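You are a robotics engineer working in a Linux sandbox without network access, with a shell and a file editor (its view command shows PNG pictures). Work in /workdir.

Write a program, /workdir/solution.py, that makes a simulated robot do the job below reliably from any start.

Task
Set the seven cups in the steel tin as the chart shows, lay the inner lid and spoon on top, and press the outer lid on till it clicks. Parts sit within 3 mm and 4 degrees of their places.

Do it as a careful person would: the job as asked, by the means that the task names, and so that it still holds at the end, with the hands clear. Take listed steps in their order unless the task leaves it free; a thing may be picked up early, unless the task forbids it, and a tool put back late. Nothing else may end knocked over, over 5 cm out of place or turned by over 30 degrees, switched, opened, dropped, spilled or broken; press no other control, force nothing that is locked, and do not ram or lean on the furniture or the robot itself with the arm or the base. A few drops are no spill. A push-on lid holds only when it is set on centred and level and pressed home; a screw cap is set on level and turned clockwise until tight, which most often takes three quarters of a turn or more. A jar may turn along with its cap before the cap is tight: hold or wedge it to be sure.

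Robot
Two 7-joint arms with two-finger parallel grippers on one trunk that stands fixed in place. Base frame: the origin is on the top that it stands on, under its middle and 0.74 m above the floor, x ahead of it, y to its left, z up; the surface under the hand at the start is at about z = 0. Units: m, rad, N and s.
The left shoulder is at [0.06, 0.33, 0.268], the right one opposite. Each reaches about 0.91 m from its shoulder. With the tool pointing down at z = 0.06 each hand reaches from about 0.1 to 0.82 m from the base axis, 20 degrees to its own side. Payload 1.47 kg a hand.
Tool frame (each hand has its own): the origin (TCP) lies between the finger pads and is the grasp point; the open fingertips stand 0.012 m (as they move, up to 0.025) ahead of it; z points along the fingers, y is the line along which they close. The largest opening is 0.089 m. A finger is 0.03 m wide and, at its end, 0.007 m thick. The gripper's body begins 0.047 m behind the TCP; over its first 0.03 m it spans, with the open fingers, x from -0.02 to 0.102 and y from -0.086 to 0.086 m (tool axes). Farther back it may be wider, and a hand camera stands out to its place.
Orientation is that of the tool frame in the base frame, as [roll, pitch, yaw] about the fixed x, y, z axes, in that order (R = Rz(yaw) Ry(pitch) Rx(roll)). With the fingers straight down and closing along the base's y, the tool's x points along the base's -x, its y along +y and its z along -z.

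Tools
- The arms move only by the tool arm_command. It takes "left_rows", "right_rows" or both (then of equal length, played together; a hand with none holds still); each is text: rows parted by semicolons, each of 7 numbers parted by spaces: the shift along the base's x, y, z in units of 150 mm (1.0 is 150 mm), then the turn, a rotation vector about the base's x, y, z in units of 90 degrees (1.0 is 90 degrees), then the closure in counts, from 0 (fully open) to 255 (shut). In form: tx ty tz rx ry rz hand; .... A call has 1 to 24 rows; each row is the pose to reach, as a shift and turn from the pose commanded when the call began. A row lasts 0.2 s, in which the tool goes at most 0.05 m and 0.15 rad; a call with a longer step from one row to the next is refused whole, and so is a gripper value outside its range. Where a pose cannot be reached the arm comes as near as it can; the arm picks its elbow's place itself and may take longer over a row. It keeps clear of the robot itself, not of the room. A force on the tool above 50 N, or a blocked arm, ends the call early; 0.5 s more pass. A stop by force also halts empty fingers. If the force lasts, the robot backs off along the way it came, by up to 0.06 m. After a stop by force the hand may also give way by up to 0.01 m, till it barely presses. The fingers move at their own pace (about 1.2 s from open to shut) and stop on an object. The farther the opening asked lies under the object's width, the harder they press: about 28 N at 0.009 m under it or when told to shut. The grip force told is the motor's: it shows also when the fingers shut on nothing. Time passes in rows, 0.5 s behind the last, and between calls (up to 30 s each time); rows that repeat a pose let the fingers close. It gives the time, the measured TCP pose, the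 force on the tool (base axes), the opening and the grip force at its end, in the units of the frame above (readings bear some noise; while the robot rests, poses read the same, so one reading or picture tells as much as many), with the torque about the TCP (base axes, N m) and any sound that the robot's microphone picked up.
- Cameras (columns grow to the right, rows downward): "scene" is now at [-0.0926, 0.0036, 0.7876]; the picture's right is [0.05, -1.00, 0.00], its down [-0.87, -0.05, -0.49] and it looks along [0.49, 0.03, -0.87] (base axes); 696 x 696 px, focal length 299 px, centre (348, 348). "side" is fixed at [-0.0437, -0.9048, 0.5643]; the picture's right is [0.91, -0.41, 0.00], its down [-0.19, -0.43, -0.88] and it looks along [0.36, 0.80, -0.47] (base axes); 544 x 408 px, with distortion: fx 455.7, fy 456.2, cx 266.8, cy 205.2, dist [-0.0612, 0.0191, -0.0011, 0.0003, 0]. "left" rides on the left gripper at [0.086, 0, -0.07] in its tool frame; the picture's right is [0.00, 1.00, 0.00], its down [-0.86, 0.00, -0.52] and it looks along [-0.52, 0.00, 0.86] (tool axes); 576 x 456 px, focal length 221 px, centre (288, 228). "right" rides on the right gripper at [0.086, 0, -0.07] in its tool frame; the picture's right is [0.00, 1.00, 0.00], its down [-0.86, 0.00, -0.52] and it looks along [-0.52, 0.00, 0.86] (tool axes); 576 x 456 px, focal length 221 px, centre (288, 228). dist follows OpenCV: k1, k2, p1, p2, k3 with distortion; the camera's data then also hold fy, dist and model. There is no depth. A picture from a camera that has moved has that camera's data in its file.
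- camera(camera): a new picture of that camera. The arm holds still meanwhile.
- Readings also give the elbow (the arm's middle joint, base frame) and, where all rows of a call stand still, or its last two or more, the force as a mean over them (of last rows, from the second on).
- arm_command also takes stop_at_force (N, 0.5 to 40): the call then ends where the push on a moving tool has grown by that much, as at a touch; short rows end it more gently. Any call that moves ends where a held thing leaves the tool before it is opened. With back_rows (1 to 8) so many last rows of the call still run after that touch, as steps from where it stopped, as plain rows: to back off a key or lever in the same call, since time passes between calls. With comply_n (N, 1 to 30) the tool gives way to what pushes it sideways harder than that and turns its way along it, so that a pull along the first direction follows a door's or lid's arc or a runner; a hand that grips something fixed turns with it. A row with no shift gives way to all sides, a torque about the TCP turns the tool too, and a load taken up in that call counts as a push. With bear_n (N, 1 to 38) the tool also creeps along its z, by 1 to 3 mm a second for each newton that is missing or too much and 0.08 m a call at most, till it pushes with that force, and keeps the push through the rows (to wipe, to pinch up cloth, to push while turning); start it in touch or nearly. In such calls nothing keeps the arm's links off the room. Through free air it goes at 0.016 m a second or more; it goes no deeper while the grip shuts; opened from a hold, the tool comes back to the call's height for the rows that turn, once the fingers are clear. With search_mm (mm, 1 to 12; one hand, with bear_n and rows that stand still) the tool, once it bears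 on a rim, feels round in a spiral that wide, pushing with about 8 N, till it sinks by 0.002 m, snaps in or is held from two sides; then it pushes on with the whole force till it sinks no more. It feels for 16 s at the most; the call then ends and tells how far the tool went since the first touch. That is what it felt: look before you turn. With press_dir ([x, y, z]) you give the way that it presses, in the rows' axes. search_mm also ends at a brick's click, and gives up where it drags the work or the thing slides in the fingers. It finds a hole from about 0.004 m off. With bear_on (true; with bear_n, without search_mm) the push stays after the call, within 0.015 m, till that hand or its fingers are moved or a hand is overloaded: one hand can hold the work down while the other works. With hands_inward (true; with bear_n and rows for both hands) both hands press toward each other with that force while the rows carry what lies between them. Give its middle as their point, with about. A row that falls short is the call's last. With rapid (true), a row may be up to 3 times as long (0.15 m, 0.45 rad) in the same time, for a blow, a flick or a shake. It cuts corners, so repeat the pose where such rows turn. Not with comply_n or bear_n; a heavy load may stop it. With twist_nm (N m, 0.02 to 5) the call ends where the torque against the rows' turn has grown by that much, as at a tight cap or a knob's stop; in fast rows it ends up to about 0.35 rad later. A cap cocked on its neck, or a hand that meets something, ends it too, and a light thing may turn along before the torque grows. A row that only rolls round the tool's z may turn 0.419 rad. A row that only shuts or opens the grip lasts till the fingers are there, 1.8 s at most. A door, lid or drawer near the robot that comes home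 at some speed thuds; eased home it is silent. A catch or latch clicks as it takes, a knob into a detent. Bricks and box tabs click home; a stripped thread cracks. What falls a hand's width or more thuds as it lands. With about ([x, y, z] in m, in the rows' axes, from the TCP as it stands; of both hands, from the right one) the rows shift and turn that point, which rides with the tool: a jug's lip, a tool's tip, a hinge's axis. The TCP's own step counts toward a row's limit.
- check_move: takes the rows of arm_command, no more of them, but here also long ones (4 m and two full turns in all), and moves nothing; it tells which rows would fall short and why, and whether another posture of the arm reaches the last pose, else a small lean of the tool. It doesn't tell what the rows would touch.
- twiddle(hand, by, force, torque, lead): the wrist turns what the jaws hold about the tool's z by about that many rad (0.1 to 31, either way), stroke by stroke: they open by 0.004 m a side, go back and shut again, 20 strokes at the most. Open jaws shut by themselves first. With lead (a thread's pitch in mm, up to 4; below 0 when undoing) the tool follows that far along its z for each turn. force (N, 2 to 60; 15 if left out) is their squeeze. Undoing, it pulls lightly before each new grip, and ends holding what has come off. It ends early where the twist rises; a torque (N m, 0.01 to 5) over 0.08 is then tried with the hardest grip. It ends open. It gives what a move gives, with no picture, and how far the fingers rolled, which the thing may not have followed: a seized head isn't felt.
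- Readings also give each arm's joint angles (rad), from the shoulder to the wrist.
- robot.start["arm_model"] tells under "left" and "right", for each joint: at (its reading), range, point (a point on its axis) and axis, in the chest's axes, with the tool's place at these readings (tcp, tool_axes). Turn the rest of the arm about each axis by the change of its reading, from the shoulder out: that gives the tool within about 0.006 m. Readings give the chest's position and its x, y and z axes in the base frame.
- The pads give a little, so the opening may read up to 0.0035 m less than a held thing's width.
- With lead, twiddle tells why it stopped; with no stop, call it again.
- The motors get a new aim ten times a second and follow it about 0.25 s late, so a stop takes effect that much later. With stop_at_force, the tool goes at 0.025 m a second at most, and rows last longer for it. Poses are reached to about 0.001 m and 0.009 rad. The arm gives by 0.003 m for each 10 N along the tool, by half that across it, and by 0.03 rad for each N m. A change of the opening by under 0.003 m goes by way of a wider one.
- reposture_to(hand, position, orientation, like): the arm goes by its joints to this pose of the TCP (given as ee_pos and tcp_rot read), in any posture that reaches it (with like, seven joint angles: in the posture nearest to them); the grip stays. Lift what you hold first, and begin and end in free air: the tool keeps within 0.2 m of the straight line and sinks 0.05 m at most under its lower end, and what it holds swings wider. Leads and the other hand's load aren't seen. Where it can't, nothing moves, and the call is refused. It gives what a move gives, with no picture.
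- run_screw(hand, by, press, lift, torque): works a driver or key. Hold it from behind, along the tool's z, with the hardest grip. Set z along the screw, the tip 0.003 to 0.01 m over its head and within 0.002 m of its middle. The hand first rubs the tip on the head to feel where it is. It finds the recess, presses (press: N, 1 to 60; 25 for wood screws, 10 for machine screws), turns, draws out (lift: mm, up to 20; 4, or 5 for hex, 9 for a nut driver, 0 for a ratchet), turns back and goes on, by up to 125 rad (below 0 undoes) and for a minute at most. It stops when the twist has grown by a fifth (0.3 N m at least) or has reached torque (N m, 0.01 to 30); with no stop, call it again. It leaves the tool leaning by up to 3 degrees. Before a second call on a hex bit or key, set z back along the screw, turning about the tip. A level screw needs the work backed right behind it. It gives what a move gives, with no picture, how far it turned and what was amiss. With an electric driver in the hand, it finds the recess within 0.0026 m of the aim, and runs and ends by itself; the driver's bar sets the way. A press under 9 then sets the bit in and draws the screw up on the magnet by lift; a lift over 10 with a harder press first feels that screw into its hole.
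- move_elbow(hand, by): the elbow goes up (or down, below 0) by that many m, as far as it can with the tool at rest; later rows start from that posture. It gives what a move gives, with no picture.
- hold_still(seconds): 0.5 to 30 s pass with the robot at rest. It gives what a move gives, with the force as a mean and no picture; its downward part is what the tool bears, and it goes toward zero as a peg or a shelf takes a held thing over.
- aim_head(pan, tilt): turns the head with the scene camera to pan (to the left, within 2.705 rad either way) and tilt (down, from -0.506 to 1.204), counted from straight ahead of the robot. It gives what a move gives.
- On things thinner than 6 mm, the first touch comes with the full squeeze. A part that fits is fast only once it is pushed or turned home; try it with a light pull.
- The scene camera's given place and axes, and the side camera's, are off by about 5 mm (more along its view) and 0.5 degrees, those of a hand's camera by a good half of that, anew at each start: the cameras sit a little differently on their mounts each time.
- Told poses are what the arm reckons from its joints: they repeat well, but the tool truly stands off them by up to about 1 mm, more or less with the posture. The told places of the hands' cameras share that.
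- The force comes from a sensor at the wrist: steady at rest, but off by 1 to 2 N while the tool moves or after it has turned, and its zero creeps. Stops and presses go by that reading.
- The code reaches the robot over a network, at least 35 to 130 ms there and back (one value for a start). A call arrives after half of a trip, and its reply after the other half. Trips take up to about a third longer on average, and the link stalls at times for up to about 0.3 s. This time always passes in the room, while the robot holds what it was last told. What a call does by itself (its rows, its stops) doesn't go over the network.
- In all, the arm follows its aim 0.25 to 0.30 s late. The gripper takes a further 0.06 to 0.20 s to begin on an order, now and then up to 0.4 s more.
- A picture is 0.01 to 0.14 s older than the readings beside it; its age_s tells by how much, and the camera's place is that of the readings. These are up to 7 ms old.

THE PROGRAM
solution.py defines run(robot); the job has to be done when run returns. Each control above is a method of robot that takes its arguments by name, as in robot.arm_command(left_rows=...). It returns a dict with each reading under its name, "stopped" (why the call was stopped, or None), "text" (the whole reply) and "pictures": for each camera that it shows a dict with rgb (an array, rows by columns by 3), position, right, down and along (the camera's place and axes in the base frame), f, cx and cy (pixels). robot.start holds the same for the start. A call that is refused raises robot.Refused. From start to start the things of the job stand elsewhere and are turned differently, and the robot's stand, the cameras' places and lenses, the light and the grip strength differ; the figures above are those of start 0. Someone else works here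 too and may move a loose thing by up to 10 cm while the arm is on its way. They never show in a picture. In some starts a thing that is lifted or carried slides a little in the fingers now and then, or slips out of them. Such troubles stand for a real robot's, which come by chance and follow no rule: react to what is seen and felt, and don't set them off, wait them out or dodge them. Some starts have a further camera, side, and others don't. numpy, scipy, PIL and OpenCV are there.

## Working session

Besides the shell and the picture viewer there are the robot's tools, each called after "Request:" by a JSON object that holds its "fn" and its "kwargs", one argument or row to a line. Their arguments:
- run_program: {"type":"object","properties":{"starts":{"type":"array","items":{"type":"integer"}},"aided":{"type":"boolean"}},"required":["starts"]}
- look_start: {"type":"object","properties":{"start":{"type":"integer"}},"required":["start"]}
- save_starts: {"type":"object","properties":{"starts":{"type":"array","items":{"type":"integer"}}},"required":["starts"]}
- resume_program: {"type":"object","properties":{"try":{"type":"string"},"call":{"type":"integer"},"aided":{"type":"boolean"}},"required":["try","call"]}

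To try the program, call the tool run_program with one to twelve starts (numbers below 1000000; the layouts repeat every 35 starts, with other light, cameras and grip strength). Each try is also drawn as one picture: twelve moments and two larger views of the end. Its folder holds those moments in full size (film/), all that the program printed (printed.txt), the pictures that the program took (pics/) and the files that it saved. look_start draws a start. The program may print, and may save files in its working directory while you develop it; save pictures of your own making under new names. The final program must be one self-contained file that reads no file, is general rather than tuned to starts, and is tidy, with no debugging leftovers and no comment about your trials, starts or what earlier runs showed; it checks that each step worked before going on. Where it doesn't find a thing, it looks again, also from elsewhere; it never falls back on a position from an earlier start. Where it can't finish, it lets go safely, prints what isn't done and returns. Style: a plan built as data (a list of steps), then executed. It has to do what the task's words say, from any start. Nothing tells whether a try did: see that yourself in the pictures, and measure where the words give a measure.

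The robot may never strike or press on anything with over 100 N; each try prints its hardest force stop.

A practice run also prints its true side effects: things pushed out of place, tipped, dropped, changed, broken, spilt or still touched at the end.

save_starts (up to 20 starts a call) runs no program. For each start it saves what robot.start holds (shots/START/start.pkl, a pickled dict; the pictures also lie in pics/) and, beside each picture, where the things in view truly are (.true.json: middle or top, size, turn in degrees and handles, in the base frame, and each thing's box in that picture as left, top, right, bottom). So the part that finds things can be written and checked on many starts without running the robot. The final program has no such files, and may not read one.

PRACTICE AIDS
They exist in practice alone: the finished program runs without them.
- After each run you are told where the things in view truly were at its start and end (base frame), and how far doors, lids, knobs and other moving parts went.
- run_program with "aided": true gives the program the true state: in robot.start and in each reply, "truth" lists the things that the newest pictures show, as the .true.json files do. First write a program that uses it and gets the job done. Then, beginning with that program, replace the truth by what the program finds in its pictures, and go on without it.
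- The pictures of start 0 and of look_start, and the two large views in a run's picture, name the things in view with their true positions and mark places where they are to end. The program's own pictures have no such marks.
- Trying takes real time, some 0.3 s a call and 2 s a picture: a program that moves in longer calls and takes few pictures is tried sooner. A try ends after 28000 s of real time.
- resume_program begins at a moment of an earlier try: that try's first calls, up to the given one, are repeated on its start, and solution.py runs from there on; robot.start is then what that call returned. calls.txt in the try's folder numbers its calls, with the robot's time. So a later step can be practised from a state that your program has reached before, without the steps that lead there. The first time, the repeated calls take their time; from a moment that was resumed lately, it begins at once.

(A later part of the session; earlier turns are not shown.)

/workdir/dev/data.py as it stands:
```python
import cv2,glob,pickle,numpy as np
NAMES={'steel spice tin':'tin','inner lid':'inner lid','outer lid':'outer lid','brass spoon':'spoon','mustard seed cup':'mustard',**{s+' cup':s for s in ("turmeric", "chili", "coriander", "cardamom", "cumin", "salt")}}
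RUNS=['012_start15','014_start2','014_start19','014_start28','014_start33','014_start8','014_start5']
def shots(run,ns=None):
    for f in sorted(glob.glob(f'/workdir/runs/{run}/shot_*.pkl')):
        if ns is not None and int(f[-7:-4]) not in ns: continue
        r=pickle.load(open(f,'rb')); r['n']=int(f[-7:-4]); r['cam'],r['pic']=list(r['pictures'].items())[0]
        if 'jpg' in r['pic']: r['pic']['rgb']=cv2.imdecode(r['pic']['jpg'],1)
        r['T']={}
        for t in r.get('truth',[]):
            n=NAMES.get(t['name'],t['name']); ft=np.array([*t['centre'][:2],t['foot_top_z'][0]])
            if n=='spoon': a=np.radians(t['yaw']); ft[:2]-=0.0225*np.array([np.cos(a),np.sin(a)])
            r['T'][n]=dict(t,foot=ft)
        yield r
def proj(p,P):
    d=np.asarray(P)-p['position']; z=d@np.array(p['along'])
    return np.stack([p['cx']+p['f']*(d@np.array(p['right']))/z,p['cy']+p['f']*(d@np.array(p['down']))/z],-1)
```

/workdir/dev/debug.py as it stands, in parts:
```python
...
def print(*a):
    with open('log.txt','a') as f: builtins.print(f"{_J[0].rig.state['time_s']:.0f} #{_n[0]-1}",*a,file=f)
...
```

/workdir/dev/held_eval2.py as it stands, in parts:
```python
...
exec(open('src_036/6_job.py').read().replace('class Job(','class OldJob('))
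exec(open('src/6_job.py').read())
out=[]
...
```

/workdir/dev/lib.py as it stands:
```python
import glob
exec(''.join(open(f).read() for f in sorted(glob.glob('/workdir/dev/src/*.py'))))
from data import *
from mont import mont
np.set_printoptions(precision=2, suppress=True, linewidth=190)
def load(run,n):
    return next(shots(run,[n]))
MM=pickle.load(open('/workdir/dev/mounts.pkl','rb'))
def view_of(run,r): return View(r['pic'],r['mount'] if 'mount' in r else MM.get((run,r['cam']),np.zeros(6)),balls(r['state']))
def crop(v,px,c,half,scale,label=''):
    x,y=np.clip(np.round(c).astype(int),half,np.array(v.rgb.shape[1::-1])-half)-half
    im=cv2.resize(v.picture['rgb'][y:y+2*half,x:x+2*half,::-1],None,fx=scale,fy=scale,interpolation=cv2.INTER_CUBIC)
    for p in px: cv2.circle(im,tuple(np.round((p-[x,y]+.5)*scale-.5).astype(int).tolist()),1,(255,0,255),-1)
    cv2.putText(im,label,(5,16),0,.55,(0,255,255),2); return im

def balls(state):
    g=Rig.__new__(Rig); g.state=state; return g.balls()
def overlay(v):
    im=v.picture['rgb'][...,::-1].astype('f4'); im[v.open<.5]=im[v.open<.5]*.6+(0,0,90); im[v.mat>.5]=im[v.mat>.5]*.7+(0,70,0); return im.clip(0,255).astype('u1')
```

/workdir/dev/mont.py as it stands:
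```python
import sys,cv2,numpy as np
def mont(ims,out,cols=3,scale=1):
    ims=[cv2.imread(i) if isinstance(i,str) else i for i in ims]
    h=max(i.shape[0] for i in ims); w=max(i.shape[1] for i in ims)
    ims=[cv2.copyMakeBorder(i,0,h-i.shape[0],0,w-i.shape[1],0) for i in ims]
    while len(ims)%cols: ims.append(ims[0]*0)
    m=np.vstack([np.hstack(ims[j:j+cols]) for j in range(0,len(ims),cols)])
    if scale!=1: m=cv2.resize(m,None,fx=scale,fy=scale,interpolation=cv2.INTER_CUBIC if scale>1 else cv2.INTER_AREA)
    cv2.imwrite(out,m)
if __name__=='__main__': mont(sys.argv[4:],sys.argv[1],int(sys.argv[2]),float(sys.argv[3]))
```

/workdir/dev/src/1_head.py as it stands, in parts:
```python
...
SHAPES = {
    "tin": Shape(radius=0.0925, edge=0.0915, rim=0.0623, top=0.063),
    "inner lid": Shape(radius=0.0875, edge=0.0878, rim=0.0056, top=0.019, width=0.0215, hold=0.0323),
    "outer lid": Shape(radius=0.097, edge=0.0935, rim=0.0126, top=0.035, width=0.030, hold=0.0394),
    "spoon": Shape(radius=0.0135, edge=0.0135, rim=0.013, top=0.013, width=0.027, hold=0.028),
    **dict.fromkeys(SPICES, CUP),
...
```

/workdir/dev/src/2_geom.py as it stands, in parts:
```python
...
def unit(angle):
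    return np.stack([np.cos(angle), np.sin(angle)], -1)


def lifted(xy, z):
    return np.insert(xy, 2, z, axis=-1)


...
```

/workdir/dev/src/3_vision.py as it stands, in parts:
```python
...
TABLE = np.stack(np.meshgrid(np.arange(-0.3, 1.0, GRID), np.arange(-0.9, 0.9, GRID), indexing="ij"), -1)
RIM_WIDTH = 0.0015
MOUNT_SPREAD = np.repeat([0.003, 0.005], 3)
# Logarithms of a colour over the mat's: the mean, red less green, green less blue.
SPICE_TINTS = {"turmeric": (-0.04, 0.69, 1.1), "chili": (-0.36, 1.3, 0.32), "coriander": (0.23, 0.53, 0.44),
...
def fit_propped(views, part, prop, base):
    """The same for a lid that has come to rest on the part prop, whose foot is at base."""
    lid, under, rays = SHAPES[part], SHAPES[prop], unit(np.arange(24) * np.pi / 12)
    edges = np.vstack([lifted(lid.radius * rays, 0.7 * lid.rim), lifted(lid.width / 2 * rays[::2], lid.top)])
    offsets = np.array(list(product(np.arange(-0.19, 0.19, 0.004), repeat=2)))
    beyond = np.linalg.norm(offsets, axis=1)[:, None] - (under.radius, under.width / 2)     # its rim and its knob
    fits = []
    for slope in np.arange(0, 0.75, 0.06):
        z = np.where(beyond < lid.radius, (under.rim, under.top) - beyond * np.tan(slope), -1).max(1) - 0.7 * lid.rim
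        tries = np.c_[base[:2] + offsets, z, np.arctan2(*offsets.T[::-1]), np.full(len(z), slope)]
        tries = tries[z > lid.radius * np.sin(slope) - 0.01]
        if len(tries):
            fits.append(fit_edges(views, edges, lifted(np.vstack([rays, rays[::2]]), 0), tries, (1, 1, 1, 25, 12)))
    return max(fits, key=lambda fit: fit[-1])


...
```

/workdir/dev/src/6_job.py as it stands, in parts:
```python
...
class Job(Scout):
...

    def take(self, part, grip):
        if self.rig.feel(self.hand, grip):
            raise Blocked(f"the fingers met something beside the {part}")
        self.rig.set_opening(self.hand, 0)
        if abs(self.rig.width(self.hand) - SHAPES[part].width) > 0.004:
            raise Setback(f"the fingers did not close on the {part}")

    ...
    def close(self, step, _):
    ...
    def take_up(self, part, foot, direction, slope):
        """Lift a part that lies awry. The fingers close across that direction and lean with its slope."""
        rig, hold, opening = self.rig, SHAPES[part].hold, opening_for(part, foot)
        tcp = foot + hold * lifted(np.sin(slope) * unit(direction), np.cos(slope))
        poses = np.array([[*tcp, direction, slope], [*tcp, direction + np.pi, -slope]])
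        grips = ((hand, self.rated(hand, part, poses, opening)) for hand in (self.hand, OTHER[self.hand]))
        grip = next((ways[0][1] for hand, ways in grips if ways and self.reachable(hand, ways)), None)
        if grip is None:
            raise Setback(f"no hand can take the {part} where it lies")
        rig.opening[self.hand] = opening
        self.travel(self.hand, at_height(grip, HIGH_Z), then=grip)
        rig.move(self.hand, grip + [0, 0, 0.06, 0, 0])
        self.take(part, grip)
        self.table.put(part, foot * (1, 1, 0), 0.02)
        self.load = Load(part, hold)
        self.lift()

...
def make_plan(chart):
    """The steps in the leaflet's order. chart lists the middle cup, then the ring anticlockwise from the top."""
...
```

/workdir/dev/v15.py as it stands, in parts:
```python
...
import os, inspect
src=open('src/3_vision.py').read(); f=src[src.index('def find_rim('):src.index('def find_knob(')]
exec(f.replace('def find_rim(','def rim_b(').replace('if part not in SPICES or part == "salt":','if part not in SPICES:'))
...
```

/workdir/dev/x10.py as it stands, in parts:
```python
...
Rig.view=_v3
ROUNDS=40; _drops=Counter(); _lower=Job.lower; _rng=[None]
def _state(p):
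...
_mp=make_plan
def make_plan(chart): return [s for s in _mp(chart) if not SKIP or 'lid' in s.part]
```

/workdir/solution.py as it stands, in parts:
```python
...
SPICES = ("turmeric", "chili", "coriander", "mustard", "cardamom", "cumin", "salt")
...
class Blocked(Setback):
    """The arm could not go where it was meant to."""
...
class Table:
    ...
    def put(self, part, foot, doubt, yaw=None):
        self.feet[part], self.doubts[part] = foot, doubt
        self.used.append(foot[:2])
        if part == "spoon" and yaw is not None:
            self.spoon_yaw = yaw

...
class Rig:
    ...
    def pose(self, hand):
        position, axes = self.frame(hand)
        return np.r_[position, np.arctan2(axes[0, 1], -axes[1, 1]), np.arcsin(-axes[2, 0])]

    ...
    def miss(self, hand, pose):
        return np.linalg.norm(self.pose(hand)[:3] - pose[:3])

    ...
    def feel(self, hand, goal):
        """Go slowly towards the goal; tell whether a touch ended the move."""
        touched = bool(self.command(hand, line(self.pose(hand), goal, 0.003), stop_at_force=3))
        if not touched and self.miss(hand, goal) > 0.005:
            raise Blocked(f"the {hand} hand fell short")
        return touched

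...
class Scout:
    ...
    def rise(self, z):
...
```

View /workdir/view/a.png

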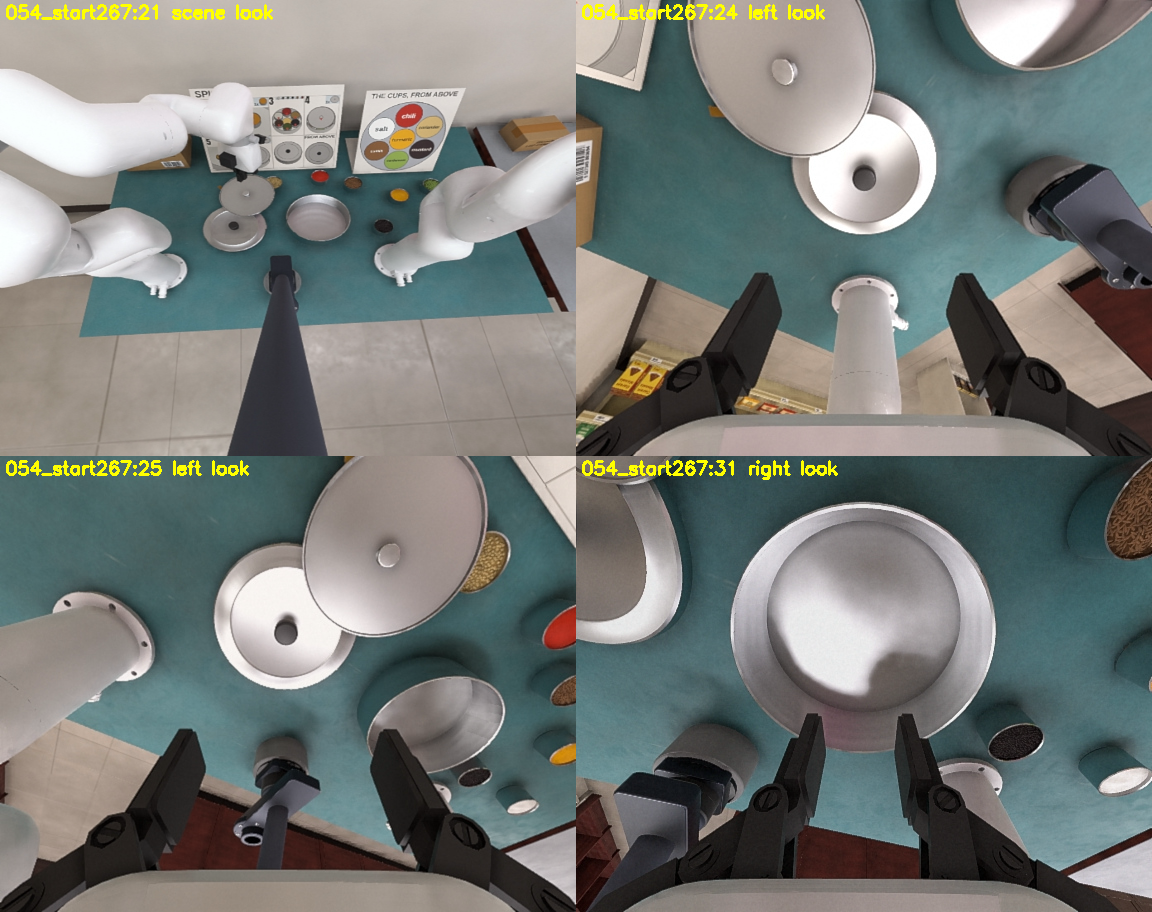

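```bash
cd /workdir/dev; python3 - <<'E'
p='src/3_vision.py'; s=open(p).read()
s=s.replace("lifted(lid.radius * rays, 0.7 * lid.rim)","lifted(lid.radius * rays, LIP)")
s=s.replace("-1).max(1) - 0.7 * lid.rim","-1).max(1) - LIP")
s=s.replace("RIM_WIDTH = 0.0015\n","RIM_WIDTH = 0.0015\nLIP = 0.004             # height of a lid's outline above its foot\n")
open(p,'w').write(s)
E
cat > t_prop.py <<'E'
from lib import *
import re
for run in ['054_start266','054_start268','054_start269','054_start270','054_start271']:
    last=None
    for l in open(f'../runs/{run}/log.txt'):
        if 'DROP outer' in l: last=l
        elif 'PROP tin' in l and last:
            n=int(l.split()[1][1:]); rs=[load(run,k) for k in (n-1,n)]
            vs=[view_of(run,r) for r in rs]
            f=fit_propped(vs,'outer lid','tin',rs[0]['feet']['tin'])
            t=[t for t in rs[0]['truth'] if t['name']=='outer lid'][0]
            foot=np.array(t['centre'])-0.0175*lifted(np.sin(np.radians(t['tilt']))*unit(f[1]),np.cos(np.radians(t['tilt'])))
            tcp=f[0]+.0394*lifted(np.sin(f[2])*unit(f[1]),np.cos(f[2])); tt=foot+.0394*lifted(np.sin(np.radians(t['tilt']))*unit(f[1]),np.cos(np.radians(t['tilt'])))
            print(run,n,'tilt',t['tilt'],round(np.degrees(f[2]),1),'tcp err',(tcp-tt)*1000,round(f[3],2)); last=None
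E
./py t_prop.py
```

```text
054_start266 76 tilt 9 6.5 tcp err [ 0.26 -1.01  0.89] 0.97
054_start266 87 tilt 0 1.4 tcp err [ 1.69 -0.76  0.74] 0.96
054_start266 98 tilt 6 4.1 tcp err [ 0.17 -1.22  0.52] 0.96
054_start266 109 tilt 0 0.5 tcp err [0.3  0.61 1.  ] 0.97
054_start268 77 tilt 21 16.7 tcp err [ 0.48 -1.83  0.87] 0.74
054_start268 88 tilt 21 18.0 tcp err [-1.86  0.04 -3.82] 0.74
054_start268 123 tilt 8 7.4 tcp err [-1.24  0.26  1.11] 0.97
054_start268 134 tilt 21 16.7 tcp err [ 0.02 -0.62  1.67] 0.83
054_start269 76 tilt 24 20.5 tcp err [-1.05 -1.78  3.16] 0.72
054_start269 87 tilt 6 5.2 tcp err [ 1.56 -0.28  0.65] 0.97
054_start269 102 tilt 6 6.4 tcp err [ 1.42 -0.33  0.59] 0.99
054_start269 113 tilt 27 23.9 tcp err [ 0.44 -1.51  3.09] 0.67
054_start270 95 tilt 6 4.3 tcp err [ 0.03 -0.62  0.53] 0.94
054_start270 106 tilt 22 17.9 tcp err [ 0.76 -0.44  1.13] 0.81
054_start270 117 tilt 6 5.3 tcp err [0.92 0.51 0.45] 0.97
054_start270 130 tilt 23 19.3 tcp err [-0.67 -1.46  1.99] 0.72
054_start271 133 tilt 6 6.2 tcp err [-0.58 -0.51 -0.37] 0.98
054_start271 144 tilt 24 20.3 tcp err [ 0.22 -3.5   1.84] 0.71
054_start271 201 tilt 20 17.7 tcp err [-1.14 -0.72 -1.29] 0.77
054_start271 230 tilt 8 6.9 tcp err [ 0.7  -1.66 -0.69] 0.96
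```

```bash
cd /workdir/dev; cat > t_prop.py <<'E'
from lib import *
import lib,re,sys
cases=[]
for run in ['054_start266','054_start268','054_start269','054_start270','054_start271']:
    last=None
    for l in open(f'../runs/{run}/log.txt'):
        if 'DROP outer' in l: last=l
        elif 'PROP tin' in l and last:
            n=int(l.split()[1][1:]); rs=[load(run,k) for k in (n-1,n)]
            cases.append((rs,[view_of(run,r) for r in rs])); last=None
base=SHAPES['outer lid']
for R,Z in [(0.097,0.0088),(0.0935,0.0126),(0.095,0.0088),(0.095,0.0126),(0.096,0.007)]:
    lib.LIP=Z; SHAPES['outer lid']=replace(base,radius=R); out=[]
    for rs,vs in cases:
        f=fit_propped(vs,'outer lid','tin',rs[0]['feet']['tin'])
        t=[t for t in rs[0]['truth'] if t['name']=='outer lid'][0]
        ax=lifted(np.sin(np.radians(t['tilt']))*unit(f[1]),np.cos(np.radians(t['tilt'])))
        tcp=f[0]+.0394*lifted(np.sin(f[2])*unit(f[1]),np.cos(f[2])); tt=np.array(t['centre'])+(.0394-.0175)*ax
        out.append([np.linalg.norm((tcp-tt)[:2])*1000,(tcp-tt)@ax*1000,f[3]*100,t['tilt']-np.degrees(f[2])])
    o=np.array(out); print(R,Z,'xy max',o[:,0].max().round(1),'\n z',o[:,1].round().astype(int),'\n share',o[:,2].round().astype(int),'tilt',o[:,3].max().round(1))
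E
./py t_prop.py
```

```text
0.097 0.0088 xy max 3.1 
 z [-3 -3 -3 -3 -4 -3 -2 -1 -2 -4 -3 -2 -2 -2 -4 -2 -3 -4 -3 -4] 
 share [97 98 97 98 79 80 98 90 79 99 99 75 96 89 99 76 99 81 82 99] tilt 3.5
0.0935 0.0126 xy max 3.6 
 z [ 0 -3 -1 -2 -2 -1  2  1 -1  0  0 -2 -1  0 -1  0 -1 -2 -2  1] 
 share [98 98 97 98 84 83 96 93 86 99 99 81 97 92 98 83 99 86 87 97] tilt 1.9
0.095 0.0088 xy max 5.5 
 z [ 0 -2 -1  0 -1 -1  1  0 -2  0  0 -2  0  0  0 -1 -1 -2 -1  0] 
 share [98 98 97 97 77 76 98 93 79 99 99 77 97 88 98 76 99 80 79 98] tilt 4.1
0.095 0.0126 xy max 2.6 
 z [-2 -5 -3 -4 -3 -2 -2 -1 -3 -3 -2 -3 -4 -1 -4 -2 -5 -3 -4 -2] 
 share [98 99 98 99 86 85 98 96 88 99 99 84 98 93 99 84 99 88 90 99] tilt 1.4
0.096 0.007 xy max 3.3 
 z [ 1 -2 -1  0 -1 -3  0  0 -2  0 -1 -2  0  1  0  0 -1 -2 -2 -1] 
 share [98 98 97 97 79 77 98 90 78 99 99 77 96 87 98 76 99 82 82 98] tilt 4.5
```

```bash
cd /workdir/dev; grep -n "LIP" src/*.py
```

```text
src/3_vision.py:8:LIP = 0.004             # height of a lid's outline above its foot
src/3_vision.py:424:    edges = np.vstack([lifted(lid.radius * rays, LIP), lifted(lid.width / 2 * rays[::2], lid.top)])
src/3_vision.py:429:        z = np.where(beyond < lid.radius, (under.rim, under.top) - beyond * np.tan(slope), -1).max(1) - LIP
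```

```bash
cd /workdir/dev; python3 - <<'E'
p='src/3_vision.py'; s=open(p).read()
s=s.replace("lifted(lid.radius * rays, LIP)","lifted(lid.edge * rays, lid.rim)")
s=s.replace("-1).max(1) - LIP","-1).max(1) - lid.rim")
s=s.replace("LIP = 0.004             # height of a lid's outline above its foot\n","")
open(p,'w').write(s)
E
cat > t_prop.py <<'E'
from lib import *
for part,half in (('inner lid',.0095),('outer lid',.0175)):
  out=[]; neg=[]
  for run in ['054_start266','054_start268','054_start269','054_start270','054_start271']:
    last=None
    for l in open(f'../runs/{run}/log.txt'):
        if 'DROP' in l: last=l if 'DROP '+part in l else None
        elif 'PROP' in l and last:
            prop='tin' if 'PROP tin' in l else 'outer lid'
            n=int(l.split()[1][1:]); rs=[load(run,k) for k in (n-1,n)]; vs=[view_of(run,r) for r in rs]
            f=fit_propped(vs,part,prop,rs[0]['feet'][prop])
            t=[t for r in rs for t in r['truth'] if t['name']==part]
            ok=False
            if t:
                t=t[0]; ax=lifted(np.sin(np.radians(t['tilt']))*unit(f[1]),np.cos(np.radians(t['tilt']))); h=SHAPES[part].hold
                e=f[0]+h*lifted(np.sin(f[2])*unit(f[1]),np.cos(f[2]))-np.array(t['centre'])-(h-half)*ax; ok=np.linalg.norm(e)<.015
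            if ok: out.append([np.linalg.norm(e[:2])*1000,e@ax*1000,f[3]*100]); last=None
            else: neg.append(round(f[3]*100))
            if prop!='tin': last=None
  o=np.array(out); print(part,'xy max',o[:,0].max().round(1),'\n z',o[:,1].round().astype(int),'\n share',o[:,2].round().astype(int),'neg',neg)
E
./py t_prop.py
```

```text
inner lid xy max 4.4 
 z [-2 -2 -1  0 -1 -2 -1 -3 -5 -6 -3 -4 -7 -2 -3 -4 -4 -4] 
 share [81 83 93 93 85 83 95 88 83 88 91 82 79 81 79 83 89 86] neg [65, 66, 67, 66, 65, 64, 69, 64, 64, 66, 69]
outer lid xy max 3.6 
 z [ 0 -3 -1 -2 -2 -1  2  1 -1  0  0 -2 -1  0 -1  0 -1 -2 -2  1] 
 share [98 98 97 98 84 83 96 93 86 99 99 81 97 92 98 83 99 86 87 97] neg []
```

```bash
cd /workdir/dev; grep -h -B1 "fingers met" ../runs/054_start2{68,70,71}/log.txt | grep touch | awk '{printf "%s ", $5+8}'; echo; python3 - <<'E'
p='src/6_job.py'; s=open(p).read()
s=s.replace('''    def take(self, part, grip):
        if self.rig.feel(self.hand, grip):
            raise Blocked(f"the fingers met something beside the {part}")
''','''    def take(self, part, grip, play=0.0):
        """Come down to the grip and close. play is how much higher than expected the part may lie."""
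        if self.rig.feel(self.hand, grip):
            if self.rig.miss(self.hand, grip) > play:
                raise Blocked(f"the fingers met something beside the {part}")
            self.rise(self.rig.pose(self.hand)[2] + 0.003)
''')
s=s.replace('''        self.take(part, grip)
        self.table.put(part, foot * (1, 1, 0), 0.02)''','''        self.take(part, grip, play=0.008)
        self.table.put(part, foot * (1, 1, 0), 0.02)''')
open(p,'w').write(s)
E
cat > x10a.py <<'E'
DROP={'turmeric':(2,.05,.09),'chili':(2,.05,.09),'cumin':(1,.05,.09),'cardamom':(1,.0,.09)}; SKIP=False
E
sed -i 's/^ROUNDS=40;/ROUNDS=12;/' x10.py
python3 - <<'E'
p='/workdir/dev/x10.py'; s=open(p).read()
s=s.replace("def make_plan(chart): return [s for s in _mp(chart) if not SKIP or 'lid' in s.part]","def make_plan(chart): return [s for s in _mp(chart) if ('lid' in s.part if SKIP else s.part in SPICES)]")
open(p,'w').write(s)
E
cat src/*.py debug.py x10a.py x10.py > ../solution.py; python3 -c "import ast;ast.parse(open('../solution.py').read())"
```

```text
2.1 2.5 2.2 2 1.6 1.9 2.5 1.9 1.9 2.7 2 1.6 1.9 2.1 1 0.6 2.2 2.7 2.2 1.4 2.5 1.4 1.8 1.9 1.6 1.4 2.4 1.6 0.9 1.7 1.6 1 0.2 0.7 1.9 0.8 0.6 1.3 1.6 3.3 1.6 1.3 2 2.6 2.1 4.1 2.1 0.3 
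```

Request:
{"fn": "run_program", "kwargs": {
  "starts": [272,273,274,275,276],
  "aided": true
}}

```text
start 272: the program ran to its end; ended at 432 s after 309 calls; force stops 0; side effects: none; picture: runs/055_start272/film.png
truly, at the start (base frame, m): steel spice tin middle [0.243, 0.066, 0.032], turned 180.0 degrees; turmeric cup middle [0.423, -0.145, 0.018], turned -133.0 degrees; chili cup middle [0.34, -0.259, 0.018], turned -77.0 degrees; coriander cup middle [0.157, -0.119, 0.018], turned -29.0 degrees; mustard seed cup middle [0.442, -0.014, 0.018], turned -94.0 degrees; cardamom cup middle [0.217, -0.355, 0.018], turned 95.0 degrees; cumin cup middle [0.446, -0.28, 0.018], turned -58.0 degrees; salt cup middle [0.297, -0.148, 0.018], turned -20.0 degrees; inner lid middle [0.324, 0.535, 0.01], turned 119.0 degrees; brass spoon middle [0.438, 0.089, 0.007], turned 159.0 degrees; outer lid middle [0.342, 0.283, 0.018], turned -83.0 degrees; leaflet middle [0.609, 0.155, 0.133], turned -90.0 degrees; spice chart middle [0.61, -0.229, 0.133], turned -91.0 degrees; steelware carton middle [0.63, 0.545, 0.08], turned -88.0 degrees
truly, at the end (base frame, m): steel spice tin middle [0.243, 0.066, 0.032], turned 180.0 degrees; turmeric cup middle [0.225, 0.077, 0.022], turned -162.0 degrees; chili cup middle [0.34, -0.259, 0.018], turned -77.0 degrees; coriander cup middle [0.157, -0.119, 0.018], turned -29.0 degrees; mustard seed cup middle [0.442, -0.014, 0.018], turned -94.0 degrees; cardamom cup middle [0.217, -0.355, 0.018], turned 95.0 degrees; cumin cup middle [0.446, -0.28, 0.018], turned -58.0 degrees; salt cup middle [0.297, -0.148, 0.018], turned -20.0 degrees; inner lid middle [0.324, 0.535, 0.01], turned 119.0 degrees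; brass spoon middle [0.438, 0.089, 0.007], turned 159.0 degrees; outer lid middle [0.342, 0.283, 0.018], turned -83.0 degrees

start 273: the program ran to its end; ended at 977 s after 702 calls; force stops 0; side effects: none; picture: runs/055_start273/film.png
truly, at the start (base frame, m): steel spice tin middle [0.14, -0.153, 0.032], turned -89.0 degrees; turmeric cup middle [0.325, -0.217, 0.018], turned -157.0 degrees; chili cup middle [0.424, -0.55, 0.018], turned -52.0 degrees; coriander cup middle [0.427, -0.452, 0.018], turned 75.0 degrees; mustard seed cup middle [0.209, -0.303, 0.018], turned -114.0 degrees; cardamom cup middle [0.335, -0.316, 0.018], turned -157.0 degrees; cumin cup middle [0.249, -0.407, 0.018], turned 70.0 degrees; salt cup middle [0.229, -0.56, 0.018], turned -91.0 degrees; inner lid middle [0.296, 0.34, 0.01], turned -171.0 degrees; brass spoon middle [0.45, 0.168, 0.007], turned 88.0 degrees; outer lid middle [0.213, 0.086, 0.018], turned -64.0 degrees; leaflet middle [0.599, -0.026, 0.133], turned -86.0 degrees; orange panel middle [0.28, -1.079, 0.064], turned -90.0 degrees
truly, at the end (base frame, m): steel spice tin middle [0.141, -0.154, 0.032], turned -89.0 degrees; turmeric cup middle [0.139, -0.153, 0.022], turned 128.0 degrees; chili cup middle [0.2, -0.153, 0.022], turned 90.0 degrees; coriander cup middle [0.427, -0.452, 0.018], turned 75.0 degrees; mustard seed cup middle [0.209, -0.303, 0.018], turned -114.0 degrees; cardamom cup middle [0.335, -0.316, 0.018], turned -157.0 degrees; cumin cup middle [0.203, -0.134, 0.069], turned 47.0 degrees; salt cup middle [0.229, -0.56, 0.018], turned -91.0 degrees; inner lid middle [0.296, 0.34, 0.01], turned -171.0 degrees; brass spoon middle [0.45, 0.168, 0.007], turned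 88.0 degrees; outer lid middle [0.213, 0.086, 0.018], turned -64.0 degrees

start 274: the program ran to its end; ended at 448 s after 334 calls; force stops 0; side effects: none; picture: runs/055_start274/film.png
truly, at the start (base frame, m): steel spice tin middle [0.255, 0.071, 0.032], turned -99.0 degrees; turmeric cup middle [0.216, -0.336, 0.018], turned 76.0 degrees; chili cup middle [0.164, -0.124, 0.018], turned 105.0 degrees; coriander cup middle [0.309, -0.118, 0.018], turned 113.0 degrees; mustard seed cup middle [0.44, -0.076, 0.018], turned -43.0 degrees; cardamom cup middle [0.13, -0.22, 0.018], turned -4.0 degrees; cumin cup middle [0.421, -0.223, 0.018], turned 41.0 degrees; salt cup middle [0.291, -0.225, 0.018], turned 69.0 degrees; inner lid middle [0.401, 0.582, 0.01], turned 52.0 degrees; brass spoon middle [0.455, 0.177, 0.007], turned 80.0 degrees; outer lid middle [0.274, 0.326, 0.018], turned -79.0 degrees; spice chart middle [0.609, -0.225, 0.133], turned -90.0 degrees; leaflet middle [0.613, 0.168, 0.133], turned -89.0 degrees
truly, at the end (base frame, m): steel spice tin middle [0.255, 0.071, 0.032], turned -99.0 degrees; turmeric cup middle [0.242, 0.076, 0.022], turned 68.0 degrees; chili cup middle [0.164, -0.124, 0.018], turned 105.0 degrees; coriander cup middle [0.309, -0.118, 0.018], turned 113.0 degrees; mustard seed cup middle [0.44, -0.076, 0.018], turned -43.0 degrees; cardamom cup middle [0.13, -0.22, 0.018], turned -4.0 degrees; cumin cup middle [0.421, -0.223, 0.018], turned 41.0 degrees; salt cup middle [0.291, -0.225, 0.018], turned 69.0 degrees; inner lid middle [0.401, 0.582, 0.01], turned 52.0 degrees; brass spoon middle [0.455, 0.177, 0.007], turned 80.0 degrees; outer lid middle [0.274, 0.326, 0.018], turned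 -79.0 degrees

start 275: the program ran to its end; ended at 446 s after 327 calls; force stops 0; side effects: none; picture: runs/055_start275/film.png
truly, at the start (base frame, m): steel spice tin middle [0.305, -0.031, 0.032], turned -88.0 degrees; turmeric cup middle [0.147, -0.454, 0.018], turned 96.0 degrees; chili cup middle [0.257, -0.279, 0.018], turned -145.0 degrees; coriander cup middle [0.113, -0.081, 0.018], turned -49.0 degrees; mustard seed cup middle [0.431, -0.219, 0.018], turned 80.0 degrees; cardamom cup middle [0.084, -0.2, 0.018], turned -80.0 degrees; cumin cup middle [0.342, -0.397, 0.018], turned -33.0 degrees; salt cup middle [0.463, -0.383, 0.018], turned 84.0 degrees; inner lid middle [0.233, 0.421, 0.01], turned -74.0 degrees; brass spoon middle [0.413, 0.331, 0.007], turned 90.0 degrees; outer lid middle [0.307, 0.179, 0.018], turned -89.0 degrees; leaflet middle [0.609, 0.055, 0.133], turned -90.0 degrees; spice chart middle [0.612, -0.34, 0.133], turned -90.0 degrees
truly, at the end (base frame, m): steel spice tin middle [0.305, -0.031, 0.032], turned -88.0 degrees; turmeric cup middle [0.303, -0.031, 0.022], turned -131.0 degrees; chili cup middle [0.257, -0.279, 0.018], turned -145.0 degrees; coriander cup middle [0.113, -0.081, 0.018], turned -49.0 degrees; mustard seed cup middle [0.431, -0.219, 0.018], turned 80.0 degrees; cardamom cup middle [0.084, -0.2, 0.018], turned -80.0 degrees; cumin cup middle [0.342, -0.397, 0.018], turned -33.0 degrees; salt cup middle [0.463, -0.383, 0.018], turned 84.0 degrees; inner lid middle [0.233, 0.421, 0.01], turned -74.0 degrees; brass spoon middle [0.413, 0.331, 0.007], turned 90.0 degrees; outer lid middle [0.307, 0.179, 0.018], turned -89.0 degrees

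start 276: the program ran to its end; ended at 538 s after 382 calls; force stops 0; side effects: none; picture: runs/055_start276/film.png
truly, at the start (base frame, m): steel spice tin middle [0.241, -0.085, 0.032], turned -91.0 degrees; turmeric cup middle [0.372, -0.389, 0.018], turned 71.0 degrees; chili cup middle [0.373, -0.568, 0.018], turned -151.0 degrees; coriander cup middle [0.066, -0.182, 0.018], turned -159.0 degrees; mustard seed cup middle [0.233, -0.253, 0.018], turned 0.0 degrees; cardamom cup middle [0.268, -0.371, 0.018], turned -97.0 degrees; cumin cup middle [0.33, -0.239, 0.018], turned -118.0 degrees; salt cup middle [0.177, -0.464, 0.018], turned -12.0 degrees; inner lid middle [0.257, 0.37, 0.01], turned 95.0 degrees; brass spoon middle [0.411, 0.295, 0.007], turned -175.0 degrees; outer lid middle [0.259, 0.135, 0.018], turned -88.0 degrees; leaflet middle [0.536, 0.043, 0.133], turned -96.0 degrees; orange panel middle [0.23, -1.029, 0.064], turned -90.0 degrees; green panel middle [0.34, -1.029, 0.064], turned -90.0 degrees; spice chart middle [0.56, -0.371, 0.133], turned -91.0 degrees
truly, at the end (base frame, m): steel spice tin middle [0.241, -0.085, 0.032], turned -91.0 degrees; turmeric cup middle [0.241, -0.077, 0.022], turned 171.0 degrees; chili cup middle [0.373, -0.568, 0.018], turned -151.0 degrees; coriander cup middle [0.066, -0.182, 0.018], turned -159.0 degrees; mustard seed cup middle [0.233, -0.253, 0.018], turned 0.0 degrees; cardamom cup middle [0.268, -0.371, 0.018], turned -97.0 degrees; cumin cup middle [0.33, -0.239, 0.018], turned -118.0 degrees; salt cup middle [0.177, -0.464, 0.018], turned -12.0 degrees; inner lid middle [0.257, 0.37, 0.01], turned 95.0 degrees; brass spoon middle [0.411, 0.295, 0.007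], turned -175.0 degrees; outer lid middle [0.259, 0.135, 0.018], turned -88.0 degrees
```

```bash
cd /workdir/dev; for s in 272 273 274 275 276; do echo == $s; grep -h "DROP\|LYING\|TAKEN\|lay \|Not done\|Trace\|STOP" ../runs/055_start$s/log.txt | cut -c1-120 | head -22; done
```

```text
== 272
143 #20 DROP turmeric 1 67 at [225.  77.  22.] tilt 180 r 21 dir 149 z 4
143 #20 lay turmeric: dropped
195 #28   LYING [285.5 127.5   4. ] [57.6  0. ] 0.59
432 #76 Not done: lay turmeric, lay chili, lay cumin, lay mustard, lay salt, lay cardamom, lay coriander
== 273
170 #22 DROP turmeric 1 51 at [ 179. -162.   22.] tilt 0 r 39 dir -13 z 4
170 #22 lay turmeric: dropped
204 #30 DROP turmeric 2 71 at [ 173. -161.   22.] tilt 0 r 33 dir -14 z 4
204 #30 lay turmeric: dropped
292 #44 DROP chili 1 82 at [ 192. -146.   32.] tilt 89 r 51 dir 8 z 3
292 #44 lay chili: dropped
401 #53   LYING [ 189.8 -146.     4. ] [-2.4  0. ] 0.86
417 #53   TAKEN left 0.0568
460 #60 DROP chili 2 82 at [ 188. -155.   32.] tilt 89 r 47 dir -1 z -8
460 #60 lay chili: dropped
535 #68   LYING [ 185.8 -155.3    4. ] [175.4   0. ] 0.88
550 #68   TAKEN left 0.056
680 #85 DROP cumin 1 73 at [ 203. -134.   69.] tilt 34 r 65 dir 18 z 33
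680 #85 lay cumin: dropped
718 #90 lay cumin: the cumin does not show where it should
753 #95 lay cumin: the cumin does not show where it should
788 #100 lay cumin: the cumin does not show where it should
824 #105 lay cumin: the cumin does not show where it should
861 #110 lay cumin: the cumin does not show where it should
872 #114 lay cumin: the cumin does not show where it should
883 #118 lay cumin: the cumin does not show where it should
916 #122 lay cumin: the cumin does not show where it should
== 274
170 #23 DROP turmeric 1 81 at [242.  76.  22.] tilt 180 r 14 dir 159 z 4
170 #23 lay turmeric: dropped
220 #31   LYING [270.8 143.5   4. ] [79.9  0. ] 0.60
448 #79 Not done: lay turmeric, lay chili, lay cumin, lay mustard, lay salt, lay cardamom, lay coriander
== 275
174 #23 DROP turmeric 1 73 at [303. -31.  22.] tilt 180 r 2 dir 180 z 4
174 #23 lay turmeric: dropped
235 #30   LYING [290.5 -61.    4. ] [77.3  0. ] 0.53
446 #76 Not done: lay turmeric, lay chili, lay cumin, lay mustard, lay salt, lay cardamom, lay coriander
== 276
150 #22 DROP turmeric 1 81 at [ 272. -117.   32.] tilt 89 r 45 dir -46 z -4
150 #22 lay turmeric: dropped
205 #28   LYING [ 271.5 -116.5    4. ] [137.5   0. ] 0.81
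227 #28   TAKEN left 0.0568
276 #35 DROP turmeric 2 65 at [241. -77.  22.] tilt 180 r 8 dir 90 z 4
276 #35 lay turmeric: dropped
333 #41   LYING [229.3 -75.    4. ] [181.4   0. ] 0.49
538 #85 Not done: lay turmeric, lay chili, lay cumin, lay mustard, lay salt, lay cardamom, lay coriander
```

```bash
cd /workdir/dev; cat src/*.py > ../solution.py; cp ../solution.py final_056.py; rm -rf src_056; cp -r src src_056; awk 'length>120' ../solution.py; python3 -m pyflakes ../solution.py 2>&1 | head; wc -l ../solution.py; cat score.py | head -40
```

```text
python3.13: No module named pyflakes
1690 ../solution.py
import sys,numpy as np
# start | tin | turmeric chili coriander mustard cardamom cumin salt | inner | spoon | outer | spoon yaw   (mm)
names='turmeric chili coriander mustard cardamom cumin salt inner spoon outer'.split()
for l in sys.stdin:
    if not l.strip(): continue
    w=l.split(); v=np.array(w[1:],float); up=np.radians(v[23]) if len(v)>23 else 0
    u=lambda a:np.array([np.cos(a+up),np.sin(a+up)])
    want=[np.zeros(2),*[59.5*u(-k*np.pi/3) for k in range(6)],np.zeros(2),-48.5*u(0),np.zeros(2)]
    e=np.linalg.norm(v[2:22].reshape(10,2)-v[:2]-want,axis=1)
    print(w[0],'worst %.1f mm (%s)'%(np.nanmax(e),names[np.nanargmax(e)]),'spoon turn off',v[22]+90-np.degrees(up))
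```

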